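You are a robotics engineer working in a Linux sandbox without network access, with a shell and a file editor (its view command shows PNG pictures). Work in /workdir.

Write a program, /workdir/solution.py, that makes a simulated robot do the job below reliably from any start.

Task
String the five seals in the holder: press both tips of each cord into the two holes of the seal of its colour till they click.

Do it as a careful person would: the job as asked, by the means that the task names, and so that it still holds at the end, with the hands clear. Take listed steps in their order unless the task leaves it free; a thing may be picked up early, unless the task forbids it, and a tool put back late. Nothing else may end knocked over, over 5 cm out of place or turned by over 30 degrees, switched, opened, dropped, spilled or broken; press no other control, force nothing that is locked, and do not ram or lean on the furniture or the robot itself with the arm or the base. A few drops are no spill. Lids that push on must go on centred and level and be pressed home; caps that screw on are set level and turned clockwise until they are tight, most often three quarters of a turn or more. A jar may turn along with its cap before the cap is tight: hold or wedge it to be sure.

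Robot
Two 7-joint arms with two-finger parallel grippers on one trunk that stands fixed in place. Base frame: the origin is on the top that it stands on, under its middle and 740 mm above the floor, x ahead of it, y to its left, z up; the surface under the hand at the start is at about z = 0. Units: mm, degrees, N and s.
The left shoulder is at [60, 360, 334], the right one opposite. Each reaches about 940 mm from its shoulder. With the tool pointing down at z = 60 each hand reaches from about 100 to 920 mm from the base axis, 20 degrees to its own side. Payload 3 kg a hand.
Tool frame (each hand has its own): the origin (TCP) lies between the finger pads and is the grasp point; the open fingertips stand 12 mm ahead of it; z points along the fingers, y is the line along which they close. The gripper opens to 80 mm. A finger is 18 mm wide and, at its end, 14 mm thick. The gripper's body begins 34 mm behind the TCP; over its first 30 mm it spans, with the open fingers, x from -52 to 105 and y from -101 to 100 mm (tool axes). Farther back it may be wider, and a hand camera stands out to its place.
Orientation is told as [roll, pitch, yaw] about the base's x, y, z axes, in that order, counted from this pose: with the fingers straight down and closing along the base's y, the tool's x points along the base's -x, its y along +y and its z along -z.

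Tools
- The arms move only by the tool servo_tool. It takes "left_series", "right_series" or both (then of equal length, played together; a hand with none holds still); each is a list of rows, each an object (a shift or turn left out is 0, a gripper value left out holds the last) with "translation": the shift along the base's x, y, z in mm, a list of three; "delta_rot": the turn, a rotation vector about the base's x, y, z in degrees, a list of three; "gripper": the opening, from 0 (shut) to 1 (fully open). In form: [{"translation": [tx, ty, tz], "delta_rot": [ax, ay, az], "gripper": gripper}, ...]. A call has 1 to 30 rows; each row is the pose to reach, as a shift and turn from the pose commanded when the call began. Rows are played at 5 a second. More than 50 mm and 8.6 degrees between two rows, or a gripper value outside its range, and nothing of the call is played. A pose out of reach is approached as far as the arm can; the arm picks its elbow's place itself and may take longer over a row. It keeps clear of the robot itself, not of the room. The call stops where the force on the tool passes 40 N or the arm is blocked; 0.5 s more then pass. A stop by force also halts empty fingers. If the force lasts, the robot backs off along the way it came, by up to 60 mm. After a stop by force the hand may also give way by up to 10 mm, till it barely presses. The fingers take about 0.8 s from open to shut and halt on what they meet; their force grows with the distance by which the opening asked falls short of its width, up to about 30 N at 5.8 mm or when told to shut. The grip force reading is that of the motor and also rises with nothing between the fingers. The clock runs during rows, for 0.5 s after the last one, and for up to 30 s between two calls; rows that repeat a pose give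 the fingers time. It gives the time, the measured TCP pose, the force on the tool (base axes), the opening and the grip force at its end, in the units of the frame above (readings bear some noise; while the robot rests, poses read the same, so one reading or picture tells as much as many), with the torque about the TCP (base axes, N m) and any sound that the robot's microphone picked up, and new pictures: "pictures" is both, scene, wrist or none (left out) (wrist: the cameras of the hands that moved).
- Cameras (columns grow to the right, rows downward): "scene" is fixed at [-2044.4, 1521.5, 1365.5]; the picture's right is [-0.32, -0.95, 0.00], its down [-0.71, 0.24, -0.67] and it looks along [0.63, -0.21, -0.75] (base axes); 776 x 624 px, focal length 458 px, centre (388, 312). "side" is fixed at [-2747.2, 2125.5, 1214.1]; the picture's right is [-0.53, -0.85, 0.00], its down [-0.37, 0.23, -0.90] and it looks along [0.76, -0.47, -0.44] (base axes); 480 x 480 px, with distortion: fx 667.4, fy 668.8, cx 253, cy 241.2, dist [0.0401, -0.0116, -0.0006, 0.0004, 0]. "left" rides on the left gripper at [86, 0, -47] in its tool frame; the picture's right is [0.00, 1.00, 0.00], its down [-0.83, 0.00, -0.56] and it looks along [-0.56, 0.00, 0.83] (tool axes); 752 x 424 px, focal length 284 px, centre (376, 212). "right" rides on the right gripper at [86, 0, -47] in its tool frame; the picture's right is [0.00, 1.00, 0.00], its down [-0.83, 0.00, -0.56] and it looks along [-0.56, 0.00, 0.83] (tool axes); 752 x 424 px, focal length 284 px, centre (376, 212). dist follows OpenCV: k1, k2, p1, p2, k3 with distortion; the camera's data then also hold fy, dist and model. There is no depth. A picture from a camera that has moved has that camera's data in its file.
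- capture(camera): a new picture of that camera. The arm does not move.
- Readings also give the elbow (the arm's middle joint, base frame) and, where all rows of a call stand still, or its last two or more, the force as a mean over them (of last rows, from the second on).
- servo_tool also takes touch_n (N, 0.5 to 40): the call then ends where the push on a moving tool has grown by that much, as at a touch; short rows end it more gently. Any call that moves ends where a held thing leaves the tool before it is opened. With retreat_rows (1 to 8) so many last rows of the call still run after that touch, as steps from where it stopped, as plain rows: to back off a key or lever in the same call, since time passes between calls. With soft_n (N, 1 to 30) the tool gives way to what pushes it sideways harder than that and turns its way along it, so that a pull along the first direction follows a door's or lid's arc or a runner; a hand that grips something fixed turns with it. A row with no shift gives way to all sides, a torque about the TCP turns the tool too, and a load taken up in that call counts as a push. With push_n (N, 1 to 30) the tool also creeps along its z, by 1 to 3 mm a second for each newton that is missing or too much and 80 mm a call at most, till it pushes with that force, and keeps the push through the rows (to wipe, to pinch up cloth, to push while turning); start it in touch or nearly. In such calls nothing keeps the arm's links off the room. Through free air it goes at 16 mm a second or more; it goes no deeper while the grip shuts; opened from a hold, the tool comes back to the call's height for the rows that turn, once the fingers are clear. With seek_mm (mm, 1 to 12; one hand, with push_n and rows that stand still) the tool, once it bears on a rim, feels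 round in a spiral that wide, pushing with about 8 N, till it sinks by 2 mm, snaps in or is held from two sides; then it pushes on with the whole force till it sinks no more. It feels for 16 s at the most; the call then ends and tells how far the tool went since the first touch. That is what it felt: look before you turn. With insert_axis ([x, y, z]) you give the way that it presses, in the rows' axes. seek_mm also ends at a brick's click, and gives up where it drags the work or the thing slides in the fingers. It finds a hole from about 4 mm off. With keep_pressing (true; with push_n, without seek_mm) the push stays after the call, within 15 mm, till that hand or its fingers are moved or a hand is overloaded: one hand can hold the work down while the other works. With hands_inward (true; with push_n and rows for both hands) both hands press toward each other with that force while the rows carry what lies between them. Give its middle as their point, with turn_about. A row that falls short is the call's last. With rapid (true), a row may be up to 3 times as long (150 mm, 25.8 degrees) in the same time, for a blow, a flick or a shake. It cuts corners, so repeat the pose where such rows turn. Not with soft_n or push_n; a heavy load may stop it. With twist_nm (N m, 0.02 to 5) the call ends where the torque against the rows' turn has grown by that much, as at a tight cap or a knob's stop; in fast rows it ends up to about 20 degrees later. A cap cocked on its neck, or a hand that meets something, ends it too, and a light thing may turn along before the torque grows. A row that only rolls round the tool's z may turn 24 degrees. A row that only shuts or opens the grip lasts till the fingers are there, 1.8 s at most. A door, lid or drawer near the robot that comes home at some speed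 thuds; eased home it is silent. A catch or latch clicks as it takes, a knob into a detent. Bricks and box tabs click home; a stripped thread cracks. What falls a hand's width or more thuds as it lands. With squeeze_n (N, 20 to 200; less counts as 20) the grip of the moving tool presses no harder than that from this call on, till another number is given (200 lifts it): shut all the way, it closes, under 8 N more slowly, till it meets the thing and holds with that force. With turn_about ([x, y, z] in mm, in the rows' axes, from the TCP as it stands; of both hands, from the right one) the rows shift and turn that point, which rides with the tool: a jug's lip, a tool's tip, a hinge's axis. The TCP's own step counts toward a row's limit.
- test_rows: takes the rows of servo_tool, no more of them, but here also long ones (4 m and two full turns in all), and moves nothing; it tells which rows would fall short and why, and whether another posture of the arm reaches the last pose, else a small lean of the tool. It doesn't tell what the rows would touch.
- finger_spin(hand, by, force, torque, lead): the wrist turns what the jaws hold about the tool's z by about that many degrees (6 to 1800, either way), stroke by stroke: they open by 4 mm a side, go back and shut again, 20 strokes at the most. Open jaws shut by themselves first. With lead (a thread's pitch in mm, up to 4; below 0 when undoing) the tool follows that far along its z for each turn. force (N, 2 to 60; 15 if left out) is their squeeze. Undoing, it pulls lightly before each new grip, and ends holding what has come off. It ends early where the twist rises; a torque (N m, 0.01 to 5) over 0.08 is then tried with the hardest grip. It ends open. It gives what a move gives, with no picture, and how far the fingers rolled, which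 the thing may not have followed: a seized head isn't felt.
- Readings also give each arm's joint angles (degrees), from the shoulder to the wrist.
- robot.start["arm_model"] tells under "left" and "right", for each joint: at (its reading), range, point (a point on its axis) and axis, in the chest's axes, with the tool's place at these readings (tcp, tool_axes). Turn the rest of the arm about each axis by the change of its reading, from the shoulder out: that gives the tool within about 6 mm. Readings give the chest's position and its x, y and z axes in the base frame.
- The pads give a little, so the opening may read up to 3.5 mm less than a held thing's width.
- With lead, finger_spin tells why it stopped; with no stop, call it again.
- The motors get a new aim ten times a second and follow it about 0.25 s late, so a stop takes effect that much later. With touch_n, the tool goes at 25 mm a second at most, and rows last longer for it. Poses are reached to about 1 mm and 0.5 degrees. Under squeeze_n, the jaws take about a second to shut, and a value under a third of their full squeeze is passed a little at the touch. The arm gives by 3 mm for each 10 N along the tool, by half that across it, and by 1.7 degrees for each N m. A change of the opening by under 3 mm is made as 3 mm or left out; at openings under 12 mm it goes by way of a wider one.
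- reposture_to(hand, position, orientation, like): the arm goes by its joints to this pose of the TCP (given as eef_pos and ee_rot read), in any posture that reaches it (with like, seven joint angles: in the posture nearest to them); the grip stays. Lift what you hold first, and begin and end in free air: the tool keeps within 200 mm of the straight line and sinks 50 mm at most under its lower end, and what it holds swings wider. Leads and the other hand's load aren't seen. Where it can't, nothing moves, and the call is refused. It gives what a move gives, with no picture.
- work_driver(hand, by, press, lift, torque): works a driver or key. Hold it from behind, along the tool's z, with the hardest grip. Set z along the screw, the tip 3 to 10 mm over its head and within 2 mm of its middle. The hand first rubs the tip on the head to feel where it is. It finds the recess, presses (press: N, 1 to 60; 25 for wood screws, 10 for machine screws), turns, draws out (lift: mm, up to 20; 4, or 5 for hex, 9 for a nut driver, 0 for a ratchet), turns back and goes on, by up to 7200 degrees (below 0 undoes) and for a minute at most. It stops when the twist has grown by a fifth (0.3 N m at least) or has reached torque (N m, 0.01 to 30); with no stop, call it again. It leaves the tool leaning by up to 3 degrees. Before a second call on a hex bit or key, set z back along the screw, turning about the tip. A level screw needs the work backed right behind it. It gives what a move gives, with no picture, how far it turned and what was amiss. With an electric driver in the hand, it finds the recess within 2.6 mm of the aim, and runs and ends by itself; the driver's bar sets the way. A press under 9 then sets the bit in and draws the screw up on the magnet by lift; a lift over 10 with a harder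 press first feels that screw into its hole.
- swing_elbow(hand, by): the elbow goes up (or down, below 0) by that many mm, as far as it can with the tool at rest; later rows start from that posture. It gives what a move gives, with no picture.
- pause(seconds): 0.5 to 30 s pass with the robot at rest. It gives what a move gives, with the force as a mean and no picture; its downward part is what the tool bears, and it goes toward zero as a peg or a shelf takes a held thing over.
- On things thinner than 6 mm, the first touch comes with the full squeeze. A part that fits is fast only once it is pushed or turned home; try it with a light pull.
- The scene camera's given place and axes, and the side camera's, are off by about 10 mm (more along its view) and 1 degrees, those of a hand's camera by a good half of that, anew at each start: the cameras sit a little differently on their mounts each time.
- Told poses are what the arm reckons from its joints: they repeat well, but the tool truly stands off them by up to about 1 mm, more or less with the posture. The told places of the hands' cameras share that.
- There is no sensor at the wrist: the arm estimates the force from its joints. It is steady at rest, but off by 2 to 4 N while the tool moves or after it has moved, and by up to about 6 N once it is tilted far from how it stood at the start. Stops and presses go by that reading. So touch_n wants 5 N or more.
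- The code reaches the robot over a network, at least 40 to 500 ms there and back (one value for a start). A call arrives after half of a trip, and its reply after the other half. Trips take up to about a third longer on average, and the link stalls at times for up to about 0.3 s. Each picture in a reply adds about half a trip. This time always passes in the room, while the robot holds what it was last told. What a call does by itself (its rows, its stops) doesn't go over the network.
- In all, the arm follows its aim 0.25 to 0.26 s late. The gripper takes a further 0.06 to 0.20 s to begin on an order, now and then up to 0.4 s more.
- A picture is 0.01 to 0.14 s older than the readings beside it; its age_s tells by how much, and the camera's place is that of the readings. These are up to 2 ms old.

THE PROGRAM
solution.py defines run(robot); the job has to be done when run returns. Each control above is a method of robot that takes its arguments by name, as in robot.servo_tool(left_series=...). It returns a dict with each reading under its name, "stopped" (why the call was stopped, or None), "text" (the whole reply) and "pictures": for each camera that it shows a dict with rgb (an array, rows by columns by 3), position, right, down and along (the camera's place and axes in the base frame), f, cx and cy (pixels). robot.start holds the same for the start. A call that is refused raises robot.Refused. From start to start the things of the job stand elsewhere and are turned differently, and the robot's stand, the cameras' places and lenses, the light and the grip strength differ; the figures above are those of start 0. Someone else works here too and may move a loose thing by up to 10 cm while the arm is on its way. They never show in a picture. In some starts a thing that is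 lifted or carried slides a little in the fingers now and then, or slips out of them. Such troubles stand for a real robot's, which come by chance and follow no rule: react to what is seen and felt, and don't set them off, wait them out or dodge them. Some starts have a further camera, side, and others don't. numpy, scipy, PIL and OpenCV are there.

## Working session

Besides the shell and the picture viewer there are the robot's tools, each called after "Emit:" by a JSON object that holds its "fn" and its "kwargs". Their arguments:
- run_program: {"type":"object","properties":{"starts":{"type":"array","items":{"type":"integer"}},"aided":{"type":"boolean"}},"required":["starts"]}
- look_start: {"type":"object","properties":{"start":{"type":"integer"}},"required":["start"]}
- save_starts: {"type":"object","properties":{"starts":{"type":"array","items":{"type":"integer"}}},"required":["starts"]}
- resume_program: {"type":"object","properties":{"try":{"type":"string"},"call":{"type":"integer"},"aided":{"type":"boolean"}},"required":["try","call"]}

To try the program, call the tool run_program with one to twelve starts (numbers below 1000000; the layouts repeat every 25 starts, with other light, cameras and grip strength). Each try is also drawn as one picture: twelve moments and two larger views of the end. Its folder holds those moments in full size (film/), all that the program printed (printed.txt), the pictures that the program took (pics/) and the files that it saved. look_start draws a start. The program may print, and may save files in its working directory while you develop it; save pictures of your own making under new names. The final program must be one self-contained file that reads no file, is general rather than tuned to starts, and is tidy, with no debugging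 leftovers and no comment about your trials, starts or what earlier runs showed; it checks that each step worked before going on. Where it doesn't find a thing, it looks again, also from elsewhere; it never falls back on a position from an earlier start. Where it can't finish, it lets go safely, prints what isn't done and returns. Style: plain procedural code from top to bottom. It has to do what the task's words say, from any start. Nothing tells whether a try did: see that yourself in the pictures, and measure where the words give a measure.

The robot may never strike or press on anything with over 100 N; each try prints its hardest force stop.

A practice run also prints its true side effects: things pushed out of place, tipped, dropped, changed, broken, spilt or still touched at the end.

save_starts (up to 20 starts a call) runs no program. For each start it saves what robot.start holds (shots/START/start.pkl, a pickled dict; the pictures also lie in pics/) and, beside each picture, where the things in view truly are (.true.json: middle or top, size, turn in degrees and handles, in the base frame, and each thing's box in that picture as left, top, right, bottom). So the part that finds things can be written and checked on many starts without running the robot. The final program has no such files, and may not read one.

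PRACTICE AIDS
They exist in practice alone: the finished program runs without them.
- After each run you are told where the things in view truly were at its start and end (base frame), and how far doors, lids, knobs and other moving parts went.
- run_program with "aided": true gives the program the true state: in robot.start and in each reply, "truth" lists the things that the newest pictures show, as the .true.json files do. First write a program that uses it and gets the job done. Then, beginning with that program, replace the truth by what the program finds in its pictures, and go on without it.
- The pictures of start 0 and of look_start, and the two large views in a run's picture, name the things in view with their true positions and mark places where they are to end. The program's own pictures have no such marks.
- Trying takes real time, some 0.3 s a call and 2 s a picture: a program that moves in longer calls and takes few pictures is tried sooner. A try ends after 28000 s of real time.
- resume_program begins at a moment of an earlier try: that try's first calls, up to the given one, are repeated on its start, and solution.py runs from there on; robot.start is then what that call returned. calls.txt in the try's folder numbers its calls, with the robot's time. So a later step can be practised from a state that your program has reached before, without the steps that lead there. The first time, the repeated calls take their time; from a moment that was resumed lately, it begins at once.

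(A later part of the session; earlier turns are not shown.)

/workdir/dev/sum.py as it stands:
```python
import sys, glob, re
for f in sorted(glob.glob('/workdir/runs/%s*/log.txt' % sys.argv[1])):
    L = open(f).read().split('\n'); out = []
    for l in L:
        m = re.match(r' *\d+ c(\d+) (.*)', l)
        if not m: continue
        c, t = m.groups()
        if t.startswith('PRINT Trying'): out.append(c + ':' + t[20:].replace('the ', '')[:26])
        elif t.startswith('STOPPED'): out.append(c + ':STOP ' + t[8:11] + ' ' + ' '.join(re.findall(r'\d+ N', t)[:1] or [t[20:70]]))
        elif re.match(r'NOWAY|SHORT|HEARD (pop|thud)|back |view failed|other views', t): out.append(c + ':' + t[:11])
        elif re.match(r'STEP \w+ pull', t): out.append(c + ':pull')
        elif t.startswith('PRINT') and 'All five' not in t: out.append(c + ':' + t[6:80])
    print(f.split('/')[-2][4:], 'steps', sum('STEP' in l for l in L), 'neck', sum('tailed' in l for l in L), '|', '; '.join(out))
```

Emit:
{"fn": "run_program", "kwargs": {"starts": [1,18,20,21,3,8,2,13,17,19,23,24], "aided": true}}

```text
start 1: the program ran to its end; ended at 1535 s after 1239 calls; force stops 0; side effects: none; picture: runs/020_start1/film.png
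truly, at the start (base frame, mm): seal chart middle [487.0, 49.0, 89.0], turned -66.0 degrees; green cord cone middle [556.0, -570.0, 84.0], turned -90.0 degrees; white seal middle [271.0, -230.0, 31.0], turned -90.0 degrees; white cord cone middle [506.0, -690.0, 84.0], turned -90.0 degrees; blue seal middle [271.0, -70.0, 31.0], turned -90.0 degrees; gold seal middle [271.0, 10.0, 31.0], turned -90.0 degrees; green seal middle [271.0, -150.0, 31.0], turned -90.0 degrees; red seal middle [271.0, 90.0, 31.0], turned -90.0 degrees
truly, at the end (base frame, mm): red cord middle [284.0, 121.0, 56.0]; red cord tip middle [271.0, 101.0, 60.0], turned 30.0 degrees; red cord tip middle [271.0, 80.0, 60.0], turned -147.0 degrees; gold cord middle [256.0, 34.0, 46.0]; gold cord tip middle [271.0, 21.0, 59.0], turned 118.0 degrees; gold cord tip middle [271.0, 0.0, 59.0], turned -153.0 degrees; blue cord middle [238.0, -83.0, 64.0]; blue cord tip middle [272.0, -60.0, 60.0], turned -110.0 degrees; blue cord tip middle [272.0, -81.0, 64.0], turned -35.0 degrees; green cord middle [240.0, -141.0, 60.0]; green cord tip middle [271.0, -139.0, 60.0], turned -29.0 degrees; green cord tip middle [271.0, -160.0, 60.0], turned -74.0 degrees; white cord middle [287.0, -228.0, 45.0]; white cord tip middle [271.0, -220.0, 60.0], turned -152.0 degrees; white cord tip middle [271.0, -240.0, 60.0], turned 72.0 degrees; green cord cone middle [556.0, -570.0, 84.0], turned -90.0 degrees
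All five seals are strung.

start 18: the program ran to its end; ended at 1237 s after 1007 calls; force stops 0; side effects: none; picture: runs/020_start18/film.png
truly, at the start (base frame, mm): seal chart middle [476.0, -17.0, 89.0], turned -100.0 degrees; box of seals middle [516.0, 600.0, 50.0], turned -85.0 degrees; red seal middle [271.0, 190.0, 31.0], turned -90.0 degrees; green seal middle [271.0, -50.0, 31.0], turned -90.0 degrees; white seal middle [271.0, -130.0, 31.0], turned -90.0 degrees; blue seal middle [271.0, 30.0, 31.0], turned -90.0 degrees; green cord cone middle [556.0, -470.0, 84.0], turned -90.0 degrees
truly, at the end (base frame, mm): red cord middle [236.0, 196.0, 62.0]; red cord tip middle [271.0, 200.0, 60.0], turned -170.0 degrees; red cord tip middle [271.0, 179.0, 60.0], turned -27.0 degrees; gold cord middle [251.0, 140.0, 60.0]; gold cord tip middle [271.0, 100.0, 60.0], turned 160.0 degrees; blue cord middle [251.0, 55.0, 65.0]; blue cord tip middle [271.0, 40.0, 60.0], turned -58.0 degrees; green cord middle [239.0, -40.0, 62.0]; green cord tip middle [271.0, -40.0, 64.0], turned 17.0 degrees; green cord tip middle [271.0, -61.0, 60.0], turned 153.0 degrees; white cord middle [243.0, -117.0, 65.0]; white cord tip middle [271.0, -119.0, 60.0], turned 152.0 degrees; white cord tip middle [271.0, -140.0, 60.0], turned 20.0 degrees; green cord cone middle [556.0, -470.0, 84.0], turned -90.0 degrees; white cord cone middle [506.0, -590.0, 84.0], turned -90.0 degrees; box of seals middle [516.0, 600.0, 50.0], turned -85.0 degrees
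All five seals are strung.

start 20: the program ran to its end; ended at 1664 s after 1218 calls; force stops 0; side effects: none; picture: runs/020_start20/film.png
truly, at the start (base frame, mm): seal chart middle [483.0, 83.0, 89.0], turned -109.0 degrees; box of seals middle [516.0, 600.0, 50.0], turned -85.0 degrees; white seal middle [271.0, -130.0, 31.0], turned -90.0 degrees; green seal middle [271.0, -50.0, 31.0], turned -90.0 degrees; red seal middle [271.0, 190.0, 31.0], turned -90.0 degrees; green cord cone middle [556.0, -470.0, 84.0], turned -90.0 degrees; gold seal middle [271.0, 110.0, 31.0], turned -90.0 degrees
truly, at the end (base frame, mm): red cord middle [244.0, 208.0, 55.0]; red cord tip middle [271.0, 200.0, 60.0], turned -169.0 degrees; red cord tip middle [271.0, 179.0, 60.0], turned 106.0 degrees; gold cord middle [245.0, 117.0, 52.0]; green cord middle [249.0, -34.0, 56.0]; green cord tip middle [271.0, -40.0, 64.0], turned -71.0 degrees; green cord tip middle [271.0, -61.0, 60.0], turned 34.0 degrees; white cord middle [244.0, -115.0, 61.0]; white cord tip middle [271.0, -140.0, 65.0], turned 160.0 degrees; white cord tip middle [271.0, -119.0, 60.0], turned -65.0 degrees; green cord cone middle [556.0, -470.0, 84.0], turned -90.0 degrees; white cord cone middle [506.0, -590.0, 84.0], turned -90.0 degrees; box of seals middle [516.0, 600.0, 50.0], turned -85.0 degrees
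All five seals are strung.

start 21: the program ran to its end; ended at 1912 s after 1385 calls; force stops 0; side effects: none; picture: runs/020_start21/film.png
truly, at the start (base frame, mm): red cord middle [282.0, 30.0, 26.0]; gold cord middle [31.0, 85.0, 2.0]; blue cord middle [132.0, -88.0, 2.0]; green cord middle [132.0, 122.0, 2.0]; white cord middle [113.0, 56.0, 2.0]; seal chart middle [497.0, 166.0, 89.0], turned -80.0 degrees; red seal middle [271.0, 190.0, 31.0], turned -90.0 degrees; gold seal middle [271.0, 110.0, 31.0], turned -90.0 degrees; box of seals middle [516.0, 600.0, 50.0], turned -85.0 degrees; green seal middle [271.0, -50.0, 31.0], turned -90.0 degrees; blue seal middle [271.0, 30.0, 31.0], turned -90.0 degrees; white seal middle [271.0, -130.0, 31.0], turned -90.0 degrees
truly, at the end (base frame, mm): red cord middle [247.0, 207.0, 59.0]; red cord tip middle [271.0, 180.0, 60.0], turned 73.0 degrees; red cord tip middle [271.0, 201.0, 60.0], turned 114.0 degrees; gold cord middle [256.0, 137.0, 44.0]; gold cord tip middle [243.0, 142.0, 4.0], turned 173.0 degrees; gold cord tip middle [271.0, 120.0, 59.0], turned 25.0 degrees; blue cord middle [255.0, 64.0, 67.0]; blue cord tip middle [270.0, 20.0, 60.0], turned -154.0 degrees; blue cord tip middle [270.0, 40.0, 60.0], turned -119.0 degrees; green cord middle [304.0, -35.0, 65.0]; white cord middle [284.0, -103.0, 52.0]; green cord cone middle [556.0, -470.0, 84.0], turned -90.0 degrees; white cord cone middle [506.0, -590.0, 84.0], turned -90.0 degrees; box of seals middle [516.0, 600.0, 50.0], turned -85.0 degrees; seal chart middle [497.0, 166.0, 89.0], turned -80.0 degrees
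Not done: 1 gold tip(s) not in the seal.

start 3: the program ran to its end; ended at 1370 s after 1032 calls; force stops 0; side effects: none; picture: runs/020_start3/film.png
truly, at the start (base frame, mm): red cord middle [132.0, -40.0, 2.0]; gold cord middle [47.0, 220.0, 2.0]; blue cord middle [70.0, -163.0, 2.0]; green cord middle [151.0, 143.0, 2.0]; white cord middle [95.0, 63.0, 2.0]; seal chart middle [443.0, 131.0, 89.0], turned -84.0 degrees; box of seals middle [516.0, 600.0, 50.0], turned -85.0 degrees; green seal middle [271.0, -50.0, 31.0], turned -90.0 degrees; white seal middle [271.0, -130.0, 31.0], turned -90.0 degrees; blue seal middle [271.0, 30.0, 31.0], turned -90.0 degrees; gold seal middle [271.0, 110.0, 31.0], turned -90.0 degrees
truly, at the end (base frame, mm): red cord middle [233.0, 191.0, 63.0]; red cord tip middle [271.0, 200.0, 60.0], turned -104.0 degrees; red cord tip middle [271.0, 180.0, 60.0], turned -140.0 degrees; gold cord middle [303.0, 128.0, 69.0]; gold cord tip middle [272.0, 99.0, 60.0], turned 61.0 degrees; blue cord middle [247.0, 55.0, 64.0]; blue cord tip middle [271.0, 19.0, 60.0], turned 128.0 degrees; green cord middle [258.0, -52.0, 52.0]; green cord tip middle [271.0, -61.0, 60.0], turned 16.0 degrees; green cord tip middle [271.0, -40.0, 60.0], turned -21.0 degrees; white cord middle [253.0, -108.0, 53.0]; white cord tip middle [271.0, -141.0, 60.0], turned 17.0 degrees; white cord tip middle [271.0, -120.0, 60.0], turned -163.0 degrees; green cord cone middle [556.0, -470.0, 84.0], turned -90.0 degrees; white cord cone middle [506.0, -590.0, 84.0], turned -90.0 degrees; box of seals middle [516.0, 600.0, 50.0], turned -85.0 degrees
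All five seals are strung.

start 8: the program ran to its end; ended at 1715 s after 1188 calls; force stops 1, the hardest at 40 N; side effects: none; picture: runs/020_start8/film.png
truly, at the start (base frame, mm): red cord middle [113.0, -65.0, 2.0]; red cord tip middle [173.0, -26.0, 4.0], turned -73.0 degrees; red cord tip middle [184.0, -64.0, 4.0], turned -73.0 degrees; gold cord middle [30.0, 174.0, 2.0]; gold cord tip middle [98.0, 193.0, 4.0], turned -90.0 degrees; gold cord tip middle [98.0, 154.0, 4.0], turned -90.0 degrees; blue cord middle [72.0, -183.0, 2.0]; blue cord tip middle [121.0, -131.0, 4.0], turned -59.0 degrees; blue cord tip middle [141.0, -165.0, 4.0], turned -59.0 degrees; green cord middle [86.0, 107.0, 2.0]; green cord tip middle [156.0, 114.0, 4.0], turned -100.0 degrees; green cord tip middle [150.0, 76.0, 4.0], turned -100.0 degrees; white cord middle [145.0, 30.0, 2.0]; white cord tip middle [210.0, 60.0, 4.0], turned -81.0 degrees; white cord tip middle [216.0, 22.0, 4.0], turned -81.0 degrees; seal chart middle [408.0, 84.0, 89.0], turned -93.0 degrees
truly, at the end (base frame, mm): red cord middle [252.0, 218.0, 65.0]; red cord tip middle [271.0, 179.0, 60.0], turned 73.0 degrees; red cord tip middle [271.0, 200.0, 60.0], turned 34.0 degrees; gold cord middle [271.0, 89.0, 64.0]; gold cord tip middle [271.0, 99.0, 60.0], turned 107.0 degrees; gold cord tip middle [271.0, 120.0, 60.0], turned 116.0 degrees; blue cord middle [243.0, 30.0, 58.0]; blue cord tip middle [271.0, 40.0, 60.0], turned 108.0 degrees; blue cord tip middle [271.0, 19.0, 60.0], turned 101.0 degrees; green cord middle [248.0, -30.0, 50.0]; green cord tip middle [271.0, -61.0, 60.0], turned 144.0 degrees; green cord tip middle [271.0, -40.0, 60.0], turned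 -125.0 degrees; white cord middle [245.0, -105.0, 64.0]; white cord tip middle [271.0, -141.0, 60.0], turned -59.0 degrees; white cord tip middle [271.0, -120.0, 60.0], turned 154.0 degrees; green cord cone middle [556.0, -470.0, 84.0], turned -90.0 degrees
All five seals are strung.

start 2: the program ran to its end; ended at 1825 s after 1311 calls; force stops 0; side effects: none; picture: runs/020_start2/film.png
truly, at the start (base frame, mm): green cord cone middle [556.0, -570.0, 84.0], turned -90.0 degrees; white cord cone middle [506.0, -690.0, 84.0], turned -90.0 degrees; seal chart middle [453.0, 5.0, 89.0], turned -67.0 degrees; gold seal middle [271.0, 10.0, 31.0], turned -90.0 degrees
truly, at the end (base frame, mm): red cord middle [265.0, 87.0, 65.0]; red cord tip middle [271.0, 101.0, 60.0], turned 169.0 degrees; red cord tip middle [271.0, 80.0, 61.0], turned 71.0 degrees; gold cord middle [302.0, 25.0, 64.0]; gold cord tip middle [271.0, 0.0, 60.0], turned 160.0 degrees; gold cord tip middle [271.0, 20.0, 60.0], turned 25.0 degrees; blue cord middle [265.0, -33.0, 68.0]; blue cord tip middle [271.0, -81.0, 60.0], turned -146.0 degrees; green cord middle [246.0, -165.0, 53.0]; green cord tip middle [271.0, -160.0, 60.0], turned 62.0 degrees; green cord tip middle [271.0, -139.0, 60.0], turned 17.0 degrees; white cord middle [248.0, -223.0, 40.0]; white cord tip middle [188.0, -237.0, 4.0], turned 178.0 degrees; white cord tip middle [271.0, -240.0, 61.0], turned -25.0 degrees; green cord cone middle [556.0, -570.0, 84.0], turned -90.0 degrees; box of seals middle [516.0, 500.0, 50.0], turned -85.0 degrees
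Not done: 1 white tip(s) not in the seal.

start 13: the program ran to its end; ended at 1382 s after 1092 calls; force stops 0; side effects: none; picture: runs/020_start13/film.png
truly, at the start (base frame, mm): blue cord middle [140.0, -188.0, 2.0]; seal chart middle [481.0, 14.0, 89.0], turned -114.0 degrees; white seal middle [271.0, -130.0, 31.0], turned -90.0 degrees; green seal middle [271.0, -50.0, 31.0], turned -90.0 degrees; box of seals middle [516.0, 600.0, 50.0], turned -85.0 degrees; blue seal middle [271.0, 30.0, 31.0], turned -90.0 degrees; green cord cone middle [556.0, -470.0, 84.0], turned -90.0 degrees; red seal middle [271.0, 190.0, 31.0], turned -90.0 degrees
truly, at the end (base frame, mm): red cord middle [236.0, 204.0, 67.0]; red cord tip middle [271.0, 179.0, 60.0], turned -31.0 degrees; red cord tip middle [271.0, 201.0, 60.0], turned -35.0 degrees; gold cord middle [246.0, 129.0, 58.0]; gold cord tip middle [271.0, 100.0, 60.0], turned -62.0 degrees; blue cord middle [245.0, 53.0, 58.0]; blue cord tip middle [271.0, 41.0, 60.0], turned -170.0 degrees; green cord middle [283.0, -18.0, 56.0]; green cord tip middle [271.0, -39.0, 60.0], turned -121.0 degrees; green cord tip middle [271.0, -60.0, 60.0], turned 107.0 degrees; white cord middle [255.0, -101.0, 63.0]; white cord tip middle [271.0, -120.0, 60.0], turned 70.0 degrees; white cord tip middle [271.0, -141.0, 60.0], turned -100.0 degrees; green cord cone middle [556.0, -470.0, 84.0], turned -90.0 degrees; white cord cone middle [506.0, -590.0, 84.0], turned -90.0 degrees; box of seals middle [516.0, 600.0, 50.0], turned -85.0 degrees
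All five seals are strung.

start 17: the program ran to its end; ended at 1171 s after 944 calls; force stops 0; side effects: none; picture: runs/020_start17/film.png
truly, at the start (base frame, mm): seal chart middle [477.0, -101.0, 89.0], turned -110.0 degrees; white seal middle [271.0, -130.0, 31.0], turned -90.0 degrees; blue seal middle [271.0, 30.0, 31.0], turned -90.0 degrees; gold seal middle [271.0, 110.0, 31.0], turned -90.0 degrees; green cord cone middle [556.0, -470.0, 84.0], turned -90.0 degrees; box of seals middle [516.0, 600.0, 50.0], turned -85.0 degrees
truly, at the end (base frame, mm): red cord middle [266.0, 225.0, 61.0]; red cord tip middle [271.0, 201.0, 60.0], turned -80.0 degrees; red cord tip middle [271.0, 180.0, 60.0], turned 154.0 degrees; blue cord middle [241.0, 41.0, 62.0]; blue cord tip middle [271.0, 41.0, 60.0], turned 17.0 degrees; blue cord tip middle [271.0, 20.0, 60.0], turned -109.0 degrees; green cord middle [243.0, -31.0, 60.0]; green cord tip middle [271.0, -39.0, 60.0], turned -35.0 degrees; green cord tip middle [271.0, -61.0, 60.0], turned 152.0 degrees; white cord middle [262.0, -89.0, 66.0]; white cord tip middle [271.0, -119.0, 60.0], turned -73.0 degrees; white cord tip middle [271.0, -141.0, 60.0], turned -162.0 degrees; green cord cone middle [556.0, -470.0, 84.0], turned -90.0 degrees; white cord cone middle [506.0, -590.0, 84.0], turned -90.0 degrees; box of seals middle [516.0, 600.0, 50.0], turned -85.0 degrees; seal chart middle [477.0, -101.0, 89.0], turned -110.0 degrees
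All five seals are strung.

start 19: the program ran to its end; ended at 2700 s after 2620 calls; force stops 1, the hardest at 40 N; side effects: none; picture: runs/020_start19/film.png
truly, at the start (base frame, mm): seal chart middle [492.0, -48.0, 89.0], turned -76.0 degrees; box of seals middle [516.0, 600.0, 50.0], turned -85.0 degrees; gold seal middle [271.0, 110.0, 31.0], turned -90.0 degrees; green seal middle [271.0, -50.0, 31.0], turned -90.0 degrees; blue seal middle [271.0, 30.0, 31.0], turned -90.0 degrees; green cord cone middle [556.0, -470.0, 84.0], turned -90.0 degrees
truly, at the end (base frame, mm): red cord middle [286.0, 150.0, 57.0]; red cord tip middle [271.0, 179.0, 60.0], turned 25.0 degrees; red cord tip middle [271.0, 200.0, 61.0], turned -18.0 degrees; gold cord middle [284.0, 134.0, 52.0]; gold cord tip middle [271.0, 120.0, 60.0], turned -171.0 degrees; gold cord tip middle [271.0, 99.0, 59.0], turned -100.0 degrees; blue cord middle [283.0, 70.0, 67.0]; blue cord tip middle [271.0, 41.0, 60.0], turned -150.0 degrees; blue cord tip middle [271.0, 20.0, 60.0], turned 62.0 degrees; green cord middle [263.0, -13.0, 65.0]; green cord tip middle [271.0, -40.0, 60.0], turned 61.0 degrees; green cord tip middle [271.0, -61.0, 60.0], turned -28.0 degrees; white cord middle [255.0, -99.0, 62.0]; white cord tip middle [271.0, -119.0, 60.0], turned 10.0 degrees; white cord tip middle [271.0, -140.0, 60.0], turned -159.0 degrees; green cord cone middle [556.0, -470.0, 84.0], turned -90.0 degrees
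Not done: gold tips not seen to be home.

start 23: the program ran to its end; ended at 1515 s after 1127 calls; force stops 0; side effects: none; picture: runs/020_start23/film.png
truly, at the start (base frame, mm): seal chart middle [452.0, 47.0, 89.0], turned -116.0 degrees; box of seals middle [516.0, 650.0, 50.0], turned -85.0 degrees; blue seal middle [271.0, 80.0, 31.0], turned -90.0 degrees; gold seal middle [271.0, 160.0, 31.0], turned -90.0 degrees; white seal middle [271.0, -80.0, 31.0], turned -90.0 degrees; red seal middle [271.0, 240.0, 31.0], turned -90.0 degrees
truly, at the end (base frame, mm): red cord middle [246.0, 259.0, 66.0]; red cord tip middle [271.0, 250.0, 60.0], turned 118.0 degrees; red cord tip middle [271.0, 229.0, 60.0], turned 28.0 degrees; gold cord middle [290.0, 187.0, 57.0]; gold cord tip middle [271.0, 171.0, 59.0], turned -57.0 degrees; blue cord middle [246.0, 92.0, 59.0]; blue cord tip middle [271.0, 91.0, 60.0], turned -119.0 degrees; green cord middle [244.0, 23.0, 64.0]; green cord tip middle [271.0, 11.0, 60.0], turned -73.0 degrees; green cord tip middle [271.0, -10.0, 60.0], turned -94.0 degrees; white cord middle [258.0, -82.0, 57.0]; white cord tip middle [271.0, -70.0, 60.0], turned -78.0 degrees; white cord tip middle [272.0, -91.0, 61.0], turned 100.0 degrees; white cord cone middle [506.0, -540.0, 84.0], turned -90.0 degrees; green cord cone middle [556.0, -420.0, 84.0], turned -90.0 degrees; box of seals middle [516.0, 650.0, 50.0], turned -85.0 degrees
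All five seals are strung.

start 24: the program ran to its end; ended at 1506 s after 1046 calls; force stops 0; side effects: none; picture: runs/020_start24/film.png
truly, at the start (base frame, mm): seal chart middle [419.0, -86.0, 89.0], turned -99.0 degrees; box of seals middle [516.0, 600.0, 50.0], turned -85.0 degrees; green seal middle [271.0, -50.0, 31.0], turned -90.0 degrees; white seal middle [271.0, -130.0, 31.0], turned -90.0 degrees; red seal middle [271.0, 190.0, 31.0], turned -90.0 degrees; blue seal middle [271.0, 30.0, 31.0], turned -90.0 degrees; gold seal middle [271.0, 110.0, 31.0], turned -90.0 degrees
truly, at the end (base frame, mm): red cord middle [267.0, 197.0, 62.0]; red cord tip middle [271.0, 179.0, 60.0], turned -27.0 degrees; red cord tip middle [271.0, 200.0, 61.0], turned -170.0 degrees; blue cord middle [244.0, 54.0, 65.0]; blue cord tip middle [271.0, 20.0, 60.0], turned -111.0 degrees; green cord middle [244.0, -50.0, 54.0]; green cord tip middle [271.0, -61.0, 60.0], turned -12.0 degrees; green cord tip middle [271.0, -40.0, 60.0], turned 124.0 degrees; white cord middle [236.0, -130.0, 62.0]; white cord tip middle [271.0, -140.0, 60.0], turned -35.0 degrees; white cord tip middle [271.0, -119.0, 61.0], turned 39.0 degrees; green cord cone middle [556.0, -470.0, 84.0], turned -90.0 degrees; white cord cone middle [506.0, -590.0, 84.0], turned -90.0 degrees; box of seals middle [516.0, 600.0, 50.0], turned -85.0 degrees
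All five seals are strung.
```

```bash
cd /workdir && wc -l src/*.py && ls runs | tail -15 && python3 dev/sum.py 020 | tail -40
```

```text
   94 src/10_head.py
  200 src/20_kin.py
  217 src/30_motion.py
  137 src/40_camera.py
  207 src/45_tips.py
  234 src/50_survey.py
  223 src/60_plan.py
  302 src/70_act.py
  122 src/80_run.py
 1736 total
019_start215
019_start216
019_start222
020_start1
020_start13
020_start17
020_start18
020_start19
020_start2
020_start20
020_start21
020_start23
020_start24
020_start3
020_start8
start1 steps 24 neck 6 | 136:FAKE gold 0; 640:SHORT row 7; 777:FAKE white 1; 816:a white tip is not home.; 825:STOP ser topped in row 1 (left hand): the held thing left t; 826:STOP ser topped in row 1 (left hand): the held thing left t; 913:FAKE blue 0; 1010:a gold tip is not home.; 1017:STOP ser topped in row 1 (left hand): the held thing left t; 1085:a gold tip is not home.; 1151:a gold tip is not home.
start13 steps 24 neck 2 | 969:a gold tip is not home.
start17 steps 22 neck 0 | 
start18 steps 23 neck 1 | 327:FAKE green 1; 508:FAKE gold 1; 872:FAKE blue 1; 919:a gold tip is not home.
start19 steps 28 neck 40 | 407:SHORT row 1; 407:hand fell short of its aim; 408:SHORT row 2; 466:STOP ser topped in row 6 (left hand): the arm was blocked (; 536:fingers missed blue tip.; 554:STOP ser 40 N; 639:arm finds no way to its ne; 1062:a red tip is not home.; 1143:a gold tip is not home.; 1212:a gold tip is not home.; 1321:a red tip is not home.; 1400:a gold tip is not home.; 1471:a gold tip is not home.; 1562:a gold tip is not home.; 1630:a gold tip is not home.; 1711:a gold tip is not home.; 1780:a gold tip is not home.; 1861:a gold tip is not home.; 1932:a gold tip is not home.; 2013:a gold tip is not home.; 2083:a gold tip is not home.; 2163:a gold tip is not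 home.; 2234:a gold tip is not home.; 2315:a gold tip is not home.; 2383:a gold tip is not home.; 2464:a gold tip is not home.; 2534:a gold tip is not home.; 2608:Not done: gold tips not seen to be home.
start2 steps 40 neck 0 | 126:something lies under finge; 1085:white tip cannot be taken ; 1091:pull; 1097:other views; 1104:white cord does not lie wh; 1110:pull; 1145:other views; 1149:white tip is not where it ; 1154:pull; 1160:other views; 1167:white cord does not lie wh; 1173:pull; 1180:other views; 1187:white cord does not lie wh; 1193:pull; 1200:white tip cannot be taken ; 1205:pull; 1212:other views; 1219:white cord does not lie wh; 1233:other views; 1237:white tip is not where it ; 1242:pull; 1243:other views; 1249:white cord does not lie wh; 1309:Not done: 1 white tip(s) not in the seal.
start20 steps 30 neck 2 | 82:SHORT row 8; 127:something lies under finge; 162:FAKE white 0; 214:STOP ser topped in row 4 (right hand): the held thing left ; 214:hand fell short of its aim; 349:FAKE blue 1; 557:FAKE gold 1; 666:FAKE red 0; 904:FAKE green 0; 1076:a red tip is not home.; 1120:a gold tip is not home.
start21 steps 35 neck 5 | 108:other views; 115:red tip is not where it wa; 225:FAKE red 0; 594:FAKE green 1; 702:FAKE white 0; 932:FAKE gold 0; 961:other views; 968:gold tip cannot be taken a; 981:other views; 989:gold tip cannot be taken a; 1002:gold tip cannot be taken a; 1015:other views; 1023:gold tip cannot be taken a; 1037:other views; 1043:gold tip cannot be taken a; 1056:other views; 1063:gold tip cannot be taken a; 1076:other views; 1083:gold tip is not where it w; 1097:gold tip cannot be taken a; 1109:gold tip cannot be taken a; 1124:a red tip is not home.; 1171:a gold tip is not home.; 1228:a white tip is not home.; 1288:a gold tip is not home.; 1385:Not done: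 1 gold tip(s) not in the seal.
start23 steps 26 neck 2 | 1004:a gold tip is not home.
start24 steps 26 neck 0 | 689:SHORT row 7
start3 steps 25 neck 0 | 
start8 steps 29 neck 0 | 692:STOP rep  stopped (left hand): the held thing left the tool; 692:arm was stopped on its way; 738:NOWAY left ; 738:arm finds no way to its ne; 783:NOWAY left ; 783:view failed; 783:NOWAY left ; 783:view failed; 783:NOWAY left ; 783:view failed; 783:NOWAY left ; 783:view failed; 783:NOWAY left ; 783:view failed; 783:NOWAY left ; 783:view failed; 783:NOWAY left ; 783:view failed; 783:NOWAY left ; 783:view failed; 783:NOWAY left ; 783:view failed; 783:NOWAY left ; 783:view failed; 783:pull; 784:NOWAY left ; 784:other views; 784:NOWAY left ; 784:view failed; 794:view failed; 799:view failed; 812:STOP ser 40 N; 829:arm finds no way to its ne
```

```bash
cd /workdir && cat src/10_head.py src/30_motion.py src/80_run.py
```

```text
"""Strings five loop seals: both tips of each cord go into the seal of its colour.

A tip lies on the bench but goes in upright.  So it is taken with the hand leaning
one way and pressed home with the hand leaning the other way.  A tip that cannot be
taken like that is first laid down where it can.  Units are mm, degrees and N.
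"""
from itertools import islice, product
from types import SimpleNamespace

import cv2
import numpy as np
from scipy.optimize import least_squares
from scipy.spatial.transform import Rotation

HANDS = ('right', 'left')
SIDE = {'left': 1, 'right': -1}
OTHER = {'left': 'right', 'right': 'left'}
COLOURS = ('red', 'gold', 'blue', 'green', 'white')
UP = np.array([0.0, 0.0, 1.0])

# The arms.
LIMITS = np.array([[-164, 164], [-99, 99], [-164, 164], [38, 174], [-164, 164], [-33, 179], [-209, 119]], float)
UPPER_ARM, FOREARM, ELBOW_OFFSET, WRIST_OFFSET, WRIST_TO_TCP = 316.0, 384.0, 82.5, 88.0, 207.0
FINGERS_DOWN = np.diag([-1.0, 1.0, -1.0])
CAMERA_PLACE, CAMERA_GAZE = np.array([86.0, 0.0, -47.0]), np.array([-0.45, 0.0, 0.89])
CAMERA_AXES = np.array([[0.0, -0.8269, -0.5623], [1.0, 0.0, 0.0], [0.0, -0.5623, 0.8269]])
MOUNT_SPREAD = np.array([5, 5, 5, 0.7, 0.7, 0.7, 0.4])
FINGER_OUTLINE = [[(10, -1, 13.5), (10, 15, 13.5), (10, -1, -7), (10, 16, -7)],
                  [(12, 6, -4), (12, 17, -4), (13, 12, -40), (13, 36, -40), (13, 31, -18)]]
PARKED = np.array([40.0, -8.0, -58.0, 138.0, 0.0, 45.0, -20.0])
READY = np.array([55.0, -10.0, 0.0, 135.0, 0.0, 55.0, -45.0])

# The things of the job.  Places along a tip count from its middle toward the pin.
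BARREL_RADIUS, PIN_RADIUS, CORD_RADIUS = 4.0, 1.8, 1.2
TIP_TAIL, TIP_TAPER, TIP_SHOULDER, TIP_END = -14.5, -8.5, 5.5, 14.5
TINTS = {'red': (0.69, 0.15, 0.16), 'gold': (0.53, 0.37, 0.10), 'blue': (0.16, 0.26, 0.58),
         'green': (0.17, 0.57, 0.26), 'white': (0.35, 0.33, 0.32)}
BARREL_PROFILE = [(TIP_TAIL, 1.8), (TIP_TAPER, BARREL_RADIUS), (TIP_SHOULDER, BARREL_RADIUS)]
PIN_PROFILE = [(TIP_SHOULDER, PIN_RADIUS), (11.5, PIN_RADIUS), (TIP_END, 0.7)]
CORD_LENGTH, PIN_DEPTH = 235.0, 9.0
SEAL_TOP, SEAL_HALF, SEAL_ROUNDING, SEAL_PITCH, HOLE_OFFSET = 54.0, np.array([5.5, 18.0]), 3.0, 80.0, 10.5
HOLDER_HALF = (23.0, 200.0, 15.0)
CHART_WIDTH, CHART_HEIGHT, CHART_LEAN = 300.0, 205.0, 30.0
MAP_MIDDLE, MAP_HALF = np.array([220.0, 0.0]), np.array([260.0, 380.0])

# How the work is done.
NARROW, WIDE = 15.0, 40.0
PRESS_GRIP = SimpleNamespace(lean=45, flip=0, skew=0, at=-7.3, opening=NARROW)
CARRY_GRIPS = [SimpleNamespace(lean=lean, flip=flip, skew=skew, at=-2.0, opening=NARROW + 0.2 * abs(skew))
               for lean in (0, 20, 40, -15, -30) for flip in (0, 180) for skew in (0, 25, -25, 45, -45)]
PICK_LIFT, PRESS_LIFT = 45.0 * UP, 62.0 * UP
SLACK_SPAN = 170.0
ROUTE_SHARES, FREE_HEIGHT, CARRY_HEIGHT = (0, 0.2, 0.8, 1), 125.0, 95.0
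PROBES = (0, -1.8, 1.8, -3.6, 3.6)
MOST_STEPS, MOST_SETBACKS = 70, 9
MOST_STEPS = 50  #D
CALIBRATION_VIEWS = [(180, 34, 350, 0), (100, 20, 210, -30), (-170, 0, 220, 60), (-90, 42, 210, -30),
                     (-130, 25, 260, 0), (135, 25, 260, 0), (180, 20, 300, 0)]
SURVEY_VIEWS = [(-70, 0, 180, 34, 340), (30, 0, 180, 40, 330), (-100, -130, -150, 30, 240), (-100, 130, 150, 30, 240)]


class Setback(Exception):
    """A step did not work out; the caller looks again and tries anew."""


# ---------------------------------------------------------------- geometry

def unit(v):
    v = np.asarray(v, float)
    return v / np.maximum(np.linalg.norm(v, axis=-1, keepdims=True), 1e-9)


def rot(vector):
    return Rotation.from_rotvec(np.radians(vector)).as_matrix()


def rotvec(matrix):
    return np.degrees(Rotation.from_matrix(matrix).as_rotvec())


def heading(azimuth):
    a = np.radians(azimuth)
    return np.stack([np.cos(a), np.sin(a), 0 * a], -1)


def azimuth_of(v):
    return np.degrees(np.arctan2(v[1], v[0]))


def leaning(azimuth, lean):
    """Tool axes with the camera on the side of azimuth and the fingers leaning toward it."""
    return rot([0, 0, azimuth + 180.0]) @ rot([0, lean, 0]) @ FINGERS_DOWN


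# ---------------------------------------------------------------- planning a way

def shortfalls(way, q, slack):
    """By how much each posture of a stack misses each demand of a way; slack widens the demands."""
    gap = clearances(way.hand, q, way.solids, way.opening)
    return np.hstack([way.gap + slack * way.more_gap - gap, 3 * (way.room + 3 * slack - joint_room(q))])


def is_clear(way, a, b, grace=0):
    q = np.linspace(a, b, int(np.abs(b - a).max() / 1.5) + 2)
    return shortfalls(way, q, 0).max() <= grace


def relaxed(way, q):
    """Bends a chain of postures toward its route and away from whatever is too near, and keeps it short."""
    n = len(q) - 2
    chain = np.kron(2.3 * np.eye(n) - np.eye(n, k=1) - np.eye(n, k=-1), np.eye(7))
    nudges = np.vstack([np.zeros(7), 0.3 * np.eye(7)])
    stations = (np.arange(4 * n + 4) + 0.5) / 4
    blend = np.maximum(1 - np.abs(stations[:, None] - np.arange(n + 2)), 0)
    slack = np.minimum(np.minimum(stations, stations[::-1]), 1)[:, None]
    aims = np.stack([np.interp(stations / (n + 1), ROUTE_SHARES, column) for column in way.route.T], 1)
    for count in range(45):
        worst = 4 * np.arange(n + 1) + (np.maximum(shortfalls(way, blend @ q, slack), 0).sum(1).reshape(-1, 4) + [0, 1, 0, 0]).argmax(1)
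        trials = ((blend[worst] @ q)[:, None] + nudges).reshape(-1, 7)
        miss = shortfalls(way, trials, np.repeat(slack[worst], 8, 0)).reshape(n + 1, 8, -1)
        stray = tool_places(way.hand, trials).reshape(n + 1, 8, 3) - aims[worst, None]
        tautness = 0.3 if way.carrying else np.where(stray[:, :1] * UP < 0, 0.2, 0.01)
        miss = np.dstack([miss * (miss[:, :1] > 0), tautness * stray])
        slope = (miss[:, 1:] - miss[:, :1]) / 0.3
        share = blend[worst, 1:-1]
        stiffness = np.einsum('sa,sb,sij->aibj', share, share, slope @ slope.transpose(0, 2, 1), optimize=True)
        pull = 2 * q[1:-1] - q[:-2] - q[2:] + 0.5 * share.T @ np.einsum('sik,sk->si', slope, miss[:, 0])
        step = -np.linalg.solve(chain + 0.5 * stiffness.reshape(7 * n, 7 * n), pull.ravel()).reshape(n, 7)
        q[1:-1] += step * min(0.7 if count < 25 else 0.3, 8 / (np.abs(step).max() + 1e-9))
        if np.abs(step).max() < 0.5:
            break
    return q


def is_one_move(way, q):
    """Whether the arm may go from the first of some postures to the last by its joints in one call."""
    place = tool_places(way.hand, np.linspace(q[0], q[-1], len(q)))
    stray = place - tool_places(way.hand, q)
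    bulge = np.linalg.norm(place - np.linspace(place[0], place[-1], len(q)), axis=1).max()
    dip = min(place[0, 2], place[-1, 2]) - place[:, 2].min()
    stride, leeway = (80, 20) if way.carrying else (120, 150)
    return (np.abs(q[-1] - q[0]).max() <= stride and np.linalg.norm(stray, axis=1).max() < leeway
            and stray[:, 2].min() > -25 and bulge < 110 and dip < 30 and is_clear(way, q[0], q[-1]))


def fewest_moves(way, q):
    stops, i = [], 0
    while i < len(q) - 1:
        i = next((j for j in range(len(q) - 1, i, -1) if is_one_move(way, q[i:j + 1])), None)
        if i is None:
            return None
        stops.append(q[i])
    return stops


def new_way(job, hand, start, goal, corners):
    """The demands on a way between two postures.  A tip is carried by two corners; an empty hand stays over the cords."""
    ends, opening = np.array([start, goal]), job.now[hand + '_opening']
    solids = surroundings(job, hand, joints(job, OTHER[hand]))
    gap = clearances(hand, ends, solids, opening).min(0)
    a, b = tool_places(hand, ends)
    route = a + np.outer(ROUTE_SHARES, b - a)
    route[1:3] = np.maximum(route[1:3], [-np.inf, -np.inf, FREE_HEIGHT]) if corners is None else corners
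    return SimpleNamespace(hand=hand, solids=solids, opening=opening, route=route, carrying=corners is not None,
                           gap=np.minimum(gap - 2, 14.0), more_gap=np.clip(gap - 10, 5, 14),
                           room=np.minimum(joint_room(ends).min(0) - 0.1, 3.0))


def plan_way(way, start, goal, dice, detour):
    """The postures to stop at from start to goal, by the shortest way that is clear or by a detour, or None."""
    middle = (start + goal) / 2
    least = int(np.linalg.norm(np.diff(way.route, axis=0), axis=1).sum() / 50)
    for attempt in range(detour, detour + 7):
        via = np.append(READY[:6], middle[6]) + (attempt > 1) * dice.normal(0, 22, 7) if attempt else middle
        legs = [np.linspace(a, b, max(int(np.abs(b - a).max() / 11) + 4, least)) for a, b in ((start, via), (via, goal))]
        stops = fewest_moves(way, relaxed(way, np.vstack([legs[0], legs[1][1:]])))
        if stops:
            if attempt: log('detour', attempt, start.round().tolist(), goal.round().tolist())  #D
            return stops
    log('NOWAY', way.hand, start.round(1).tolist(), goal.round(1).tolist())  #D
    return None


# ---------------------------------------------------------------- moving

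def note(job, reply):
    job.now.update(reply)
    job.clicked |= any(sound in str(reply.get('heard')) for sound in ('snap', 'click'))
    return reply


def joints(job, hand):
    return np.array(job.now[hand + '_joint angles'], float)


def pose(job, hand):
    turn = Rotation.from_euler('xyz', job.now[hand + '_ee_rot'], degrees=True).as_matrix()
    return np.array(job.now[hand + '_eef_pos'], float), turn @ FINGERS_DOWN


def play(job, hand, rows, **options):
    try:
        return note(job, job.robot.servo_tool(**{hand + '_series': rows}, **options))
    except job.robot.Refused as refusal:
        raise Setback('a move was refused') from refusal


def glide(job, hand, place, axes=None, stride=12.0, **options):
    """Moves the tool in a straight line, by stride mm a row."""
    here, facing = pose(job, hand)
    shift, turn = place - here, np.zeros(3) if axes is None else rotvec(axes @ facing.T)
    n = int(np.clip(np.ceil(max(np.linalg.norm(shift) / stride, np.linalg.norm(turn) / 6)), 1, 30))
    rows = [{'translation': (shift * k / n).tolist(), 'delta_rot': (turn * k / n).tolist()} for k in range(1, n + 1)]
    return play(job, hand, rows, **options)


def glide_freely(job, hand, place, axes=None, stride=12.0):
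    reply = glide(job, hand, place, axes, stride)
    if reply['stopped'] or np.linalg.norm(pose(job, hand)[0] - place) > 4:
        raise Setback('the hand fell short of its aim')


def can_glide(job, hand, place, axes):
    """Whether the arm, apart from its fingers, stays clear on a straight way to a tool pose."""
    here, facing = pose(job, hand)
    shift, turn = place - here, rotvec(axes @ facing.T)
    q = np.vstack([shifted(hand, joints(job, hand)[None], share * shift, share * turn) for share in (0.35, 0.7, 1)])
    return joint_room(q).min() > 3 and clearances(hand, q, surroundings(job, hand), NARROW)[:, :-4].min() > 4


def set_fingers(job, hand, opening):
    return play(job, hand, [{'gripper': opening / 80}])


def swing_to(job, hand, q):
    """Moves an arm by its joints; tells whether it took the order."""
    place, axes = tool_pose(hand, q)
    angles = Rotation.from_matrix(axes @ FINGERS_DOWN).as_euler('xyz', degrees=True)
    try:
        reply = note(job, job.robot.reposture_to(hand=hand, position=place.tolist(), orientation=angles.tolist(),
                                                 like=q.tolist()))
    except job.robot.Refused:
        return False
    if reply['stopped']:
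        raise Setback('the arm was stopped on its way')
    return True


def travel(job, hand, goal, corners=None):
    """Takes an arm to a posture through free air, and plans anew where it strays from the way or refuses it."""
    stops, refusals = [], 0
    while refusals < 8:
        q = joints(job, hand)
        way = new_way(job, hand, q, goal, corners)
        if not stops or not is_clear(way, q, stops[0], 3):
            stops = plan_way(way, q, goal, job.dice, int(refusals) // 2)
            refusals += 0.25
        if not stops:
            break
        if swing_to(job, hand, stops[0]):
            stops.pop(0)
            if not stops:
                return
        elif np.abs(goal - q).max() < 15 and can_glide(job, hand, *tool_pose(hand, goal)):
            return glide_freely(job, hand, *tool_pose(hand, goal))
        else:
            refusals += 1
            if not swing_to(job, hand, (q + stops[0]) / 2):
                stops, refusals = [], refusals + 1
    job.barred[hand].append(goal)
    raise Setback('the arm finds no way to its next posture')


def best_posture(hand, place, axes, solids, opening, near, least_gap=15.0):
    """A posture for a tool pose that has room to move and lies near another one, or None."""
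    q = postures(hand, place, axes)
    if not len(q):
        return None
    gap = clearances(hand, q, solids, opening).min(1)
    merit = np.minimum(gap, 30) + np.minimum(joint_room(q).min(1), 15) - 0.15 * np.linalg.norm(q - near, axis=1)
    best = np.argmax(merit - 1000 * (gap < least_gap))
    return q[best] if gap[best] >= least_gap else None


def view_pose(target, azimuth, lean, distance):
    """The tool pose whose camera sees a target in the middle of the part of its picture that the fingers leave."""
    axes = leaning(azimuth, lean)
    return np.asarray(target, float) - axes @ (CAMERA_PLACE + distance * CAMERA_GAZE), axes


def reach(job, hand, place, axes, opening, lift, least_gap=4.0):
    """How an arm best hovers at lift from a tool pose so that it can glide there, or None."""
    solids = surroundings(job, hand)
    high = postures(hand, place + lift, axes)
    if not len(high):
        return None
    low = shifted(hand, high, -lift)
    gap = np.minimum(clearances(hand, high, solids, opening) - 3, clearances(hand, low, solids, opening))[:, :-4]
    room = np.minimum(joint_room(high), joint_room(low)).min(1)
    merit = (np.minimum(gap.min(1), 15) + 0.5 * np.minimum(gap[:, :15].min(1), 40) + np.minimum(room, 15)
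             - 0.04 * np.linalg.norm((high - READY)[:, :6], axis=1) - 0.6 * np.clip(25 - high[:, 5], 0, 30)
             - 6 * (np.abs(high[:, 5]) < 9) - 0.2 * np.maximum(10 - high[:, 0], 0) - 0.7 * np.maximum(70 - low[:, 3], 0)
             - 1000 * ((gap.min(1) < least_gap) | (room < 4)))
    for barred in job.barred[hand]:
        merit -= 30 * (np.abs(high - barred).max(1) < 18)
    best = merit.argmax()
    if merit[best] < -500:
        return None
    return SimpleNamespace(hand=hand, place=place, axes=axes, opening=opening, lift=lift, hover=high[best], merit=merit[best])


# ---------------------------------------------------------------- the job

def new_job(robot):
    """What is known at the start: till they are seen, the holder and the chart may stand anywhere along the bench."""
    things = {'holder': [box([280, 0, 0], [60, 300, SEAL_TOP + 4])], 'seals': [],
              'chart': chart_solids(np.array([310.0, 0, 0]), 0, 420) + [box([540, 0, 0], [100, 420, 182])]}
    return SimpleNamespace(robot=robot, now=dict(robot.start), hand=None, held=None, things=things, board=[],
                           mount={hand: np.zeros(6) for hand in HANDS}, holes={}, tips={}, ink=None, missed=[], last_shot={},
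                           barred={hand: [] for hand in HANDS},
                           grid=level_grid(MAP_MIDDLE, MAP_HALF, BARREL_RADIUS, 1), dice=np.random.default_rng(0),
                           filled={colour: [] for colour in COLOURS}, laid={colour: [] for colour in COLOURS},
                           setbacks=dict.fromkeys(COLOURS, 0), clicked=False, gaping=[], unheard=set(), seen_home=set())


def open_colours(job):
    return [colour for colour in COLOURS if colour in job.holes and len(job.filled[colour]) < 2 and job.setbacks[colour] < MOST_SETBACKS]


def choose_step(job, colours, current):
    """Stays with the cord in hand as long as that goes well; else takes the one that is easiest to do."""
    steps = [plan_step(job, current)] if current in colours else []
    if not steps or not steps[0] or steps[0].trouble > 12:
        steps += [plan_step(job, colour) for colour in colours if colour != current]
    steps = [step for step in steps if step]
    if len(steps) > 1: log('choices', [(step.pick.tip.colour, round(step.cost, 1)) for step in steps])  #D
    return min(steps, key=lambda step: step.cost + 3 * job.setbacks[step.pick.tip.colour], default=None)


def do_step(job, step):
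    """Carries a step out, or leaves things safe for another try; tells whether it worked."""
    try:
        pick_up(job, step)
        if step.spots:
            lay_down(job, step.spots, step.whole, step.draped)
        else:
            press_home(job)
        return True
    except Setback as setback:
        print(f'Trying again: {setback}.')
        job.setbacks[step.pick.tip.colour] += 1
        job.missed.append((step.pick.tip.centre, step.pick.grip))
        recover(job)
        return False


def doubtful_colours(job):
    """The seals to look at from the side: where a hole shows or no click was heard, and in the end all of them."""
    return [colour for colour in COLOURS if job.filled[colour] and job.setbacks[colour] < 2 * MOST_SETBACKS
            and (colour in dict(job.gaping) or colour in job.unheard or not (open_colours(job) or colour in job.seen_home))]


def check_seating(job, colour):
    """Looks whether the tips in a seal are home, presses again those that are not, and takes back those that are gone."""
    job.unheard.discard(colour)
    job.seen_home.discard(colour)
    proud = proud_tips(job, colour)
    gone = [k for k in job.filled[colour] if (colour, k) in job.gaping and k not in (proud or {})]
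    if proud == {} and not gone:
        job.seen_home.add(colour)
        return
    job.setbacks[colour] += 2
    for k in gone:
        print(f'Trying again: a {colour} tip is not in its hole.')
        job.filled[colour].remove(k)
    for k in proud or {}:
        print(f'Trying again: a {colour} tip is not home.')
        try:
            press_again(job, colour, k)
        except Setback as setback:
            print(f'Trying again: {setback}.')


def string_seals(job):
    current, at_a_loss = None, 0
    for _ in range(MOST_STEPS):
        survey(job, [current] if current in open_colours(job) else open_colours(job))
        doubtful = doubtful_colours(job)
        for colour in doubtful:
            check_seating(job, colour)
        if doubtful:
            continue
        if not open_colours(job):
            return
        step = choose_step(job, open_colours(job), current)
        if step:
            current, at_a_loss = step.pick.tip.colour, 0
            log('STEP', current, 'pull' if step.bare else 'move' if step.spots else 'press', step.pick.hand, step.pick.tip.centre, tuple(vars(step.pick.grip).values())[:3], round(step.trouble, 1))  #D
            if not do_step(job, step) and job.setbacks[current] % 3 == 0:
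                current = None
        elif at_a_loss < 2:
            current, at_a_loss = None, at_a_loss + 1
            take_turn(job, OTHER[job.hand])
        else:
            raise Setback('no loose tip can be taken')


def clear_hands(job):
    for hand in HANDS:
        try:
            set_fingers(job, hand, WIDE)
            park(job, hand)
        except Setback as setback:
            print(f'The {hand} arm stays where it is: {setback}.')


def report(job):
    undone = [f'{2 - len(job.filled[colour])} {colour} tip(s) not in the seal' for colour in COLOURS if len(job.filled[colour]) < 2]
    undone += [f'{colour} tips not seen to be home' for colour in COLOURS if len(job.filled[colour]) == 2 and colour not in job.seen_home]
    print('Not done: ' + '; '.join(undone) + '.' if undone else 'All five seals are strung.')


def run(robot):
    job = new_job(robot)
    try:
        for hand in reversed(HANDS):
            shots = calibrate(job, hand)
        place_chart(job, shots[::2])
        string_seals(job)
    except Setback as setback:
        print(f'Giving up: {setback}.')
    clear_hands(job)
    report(job)
```

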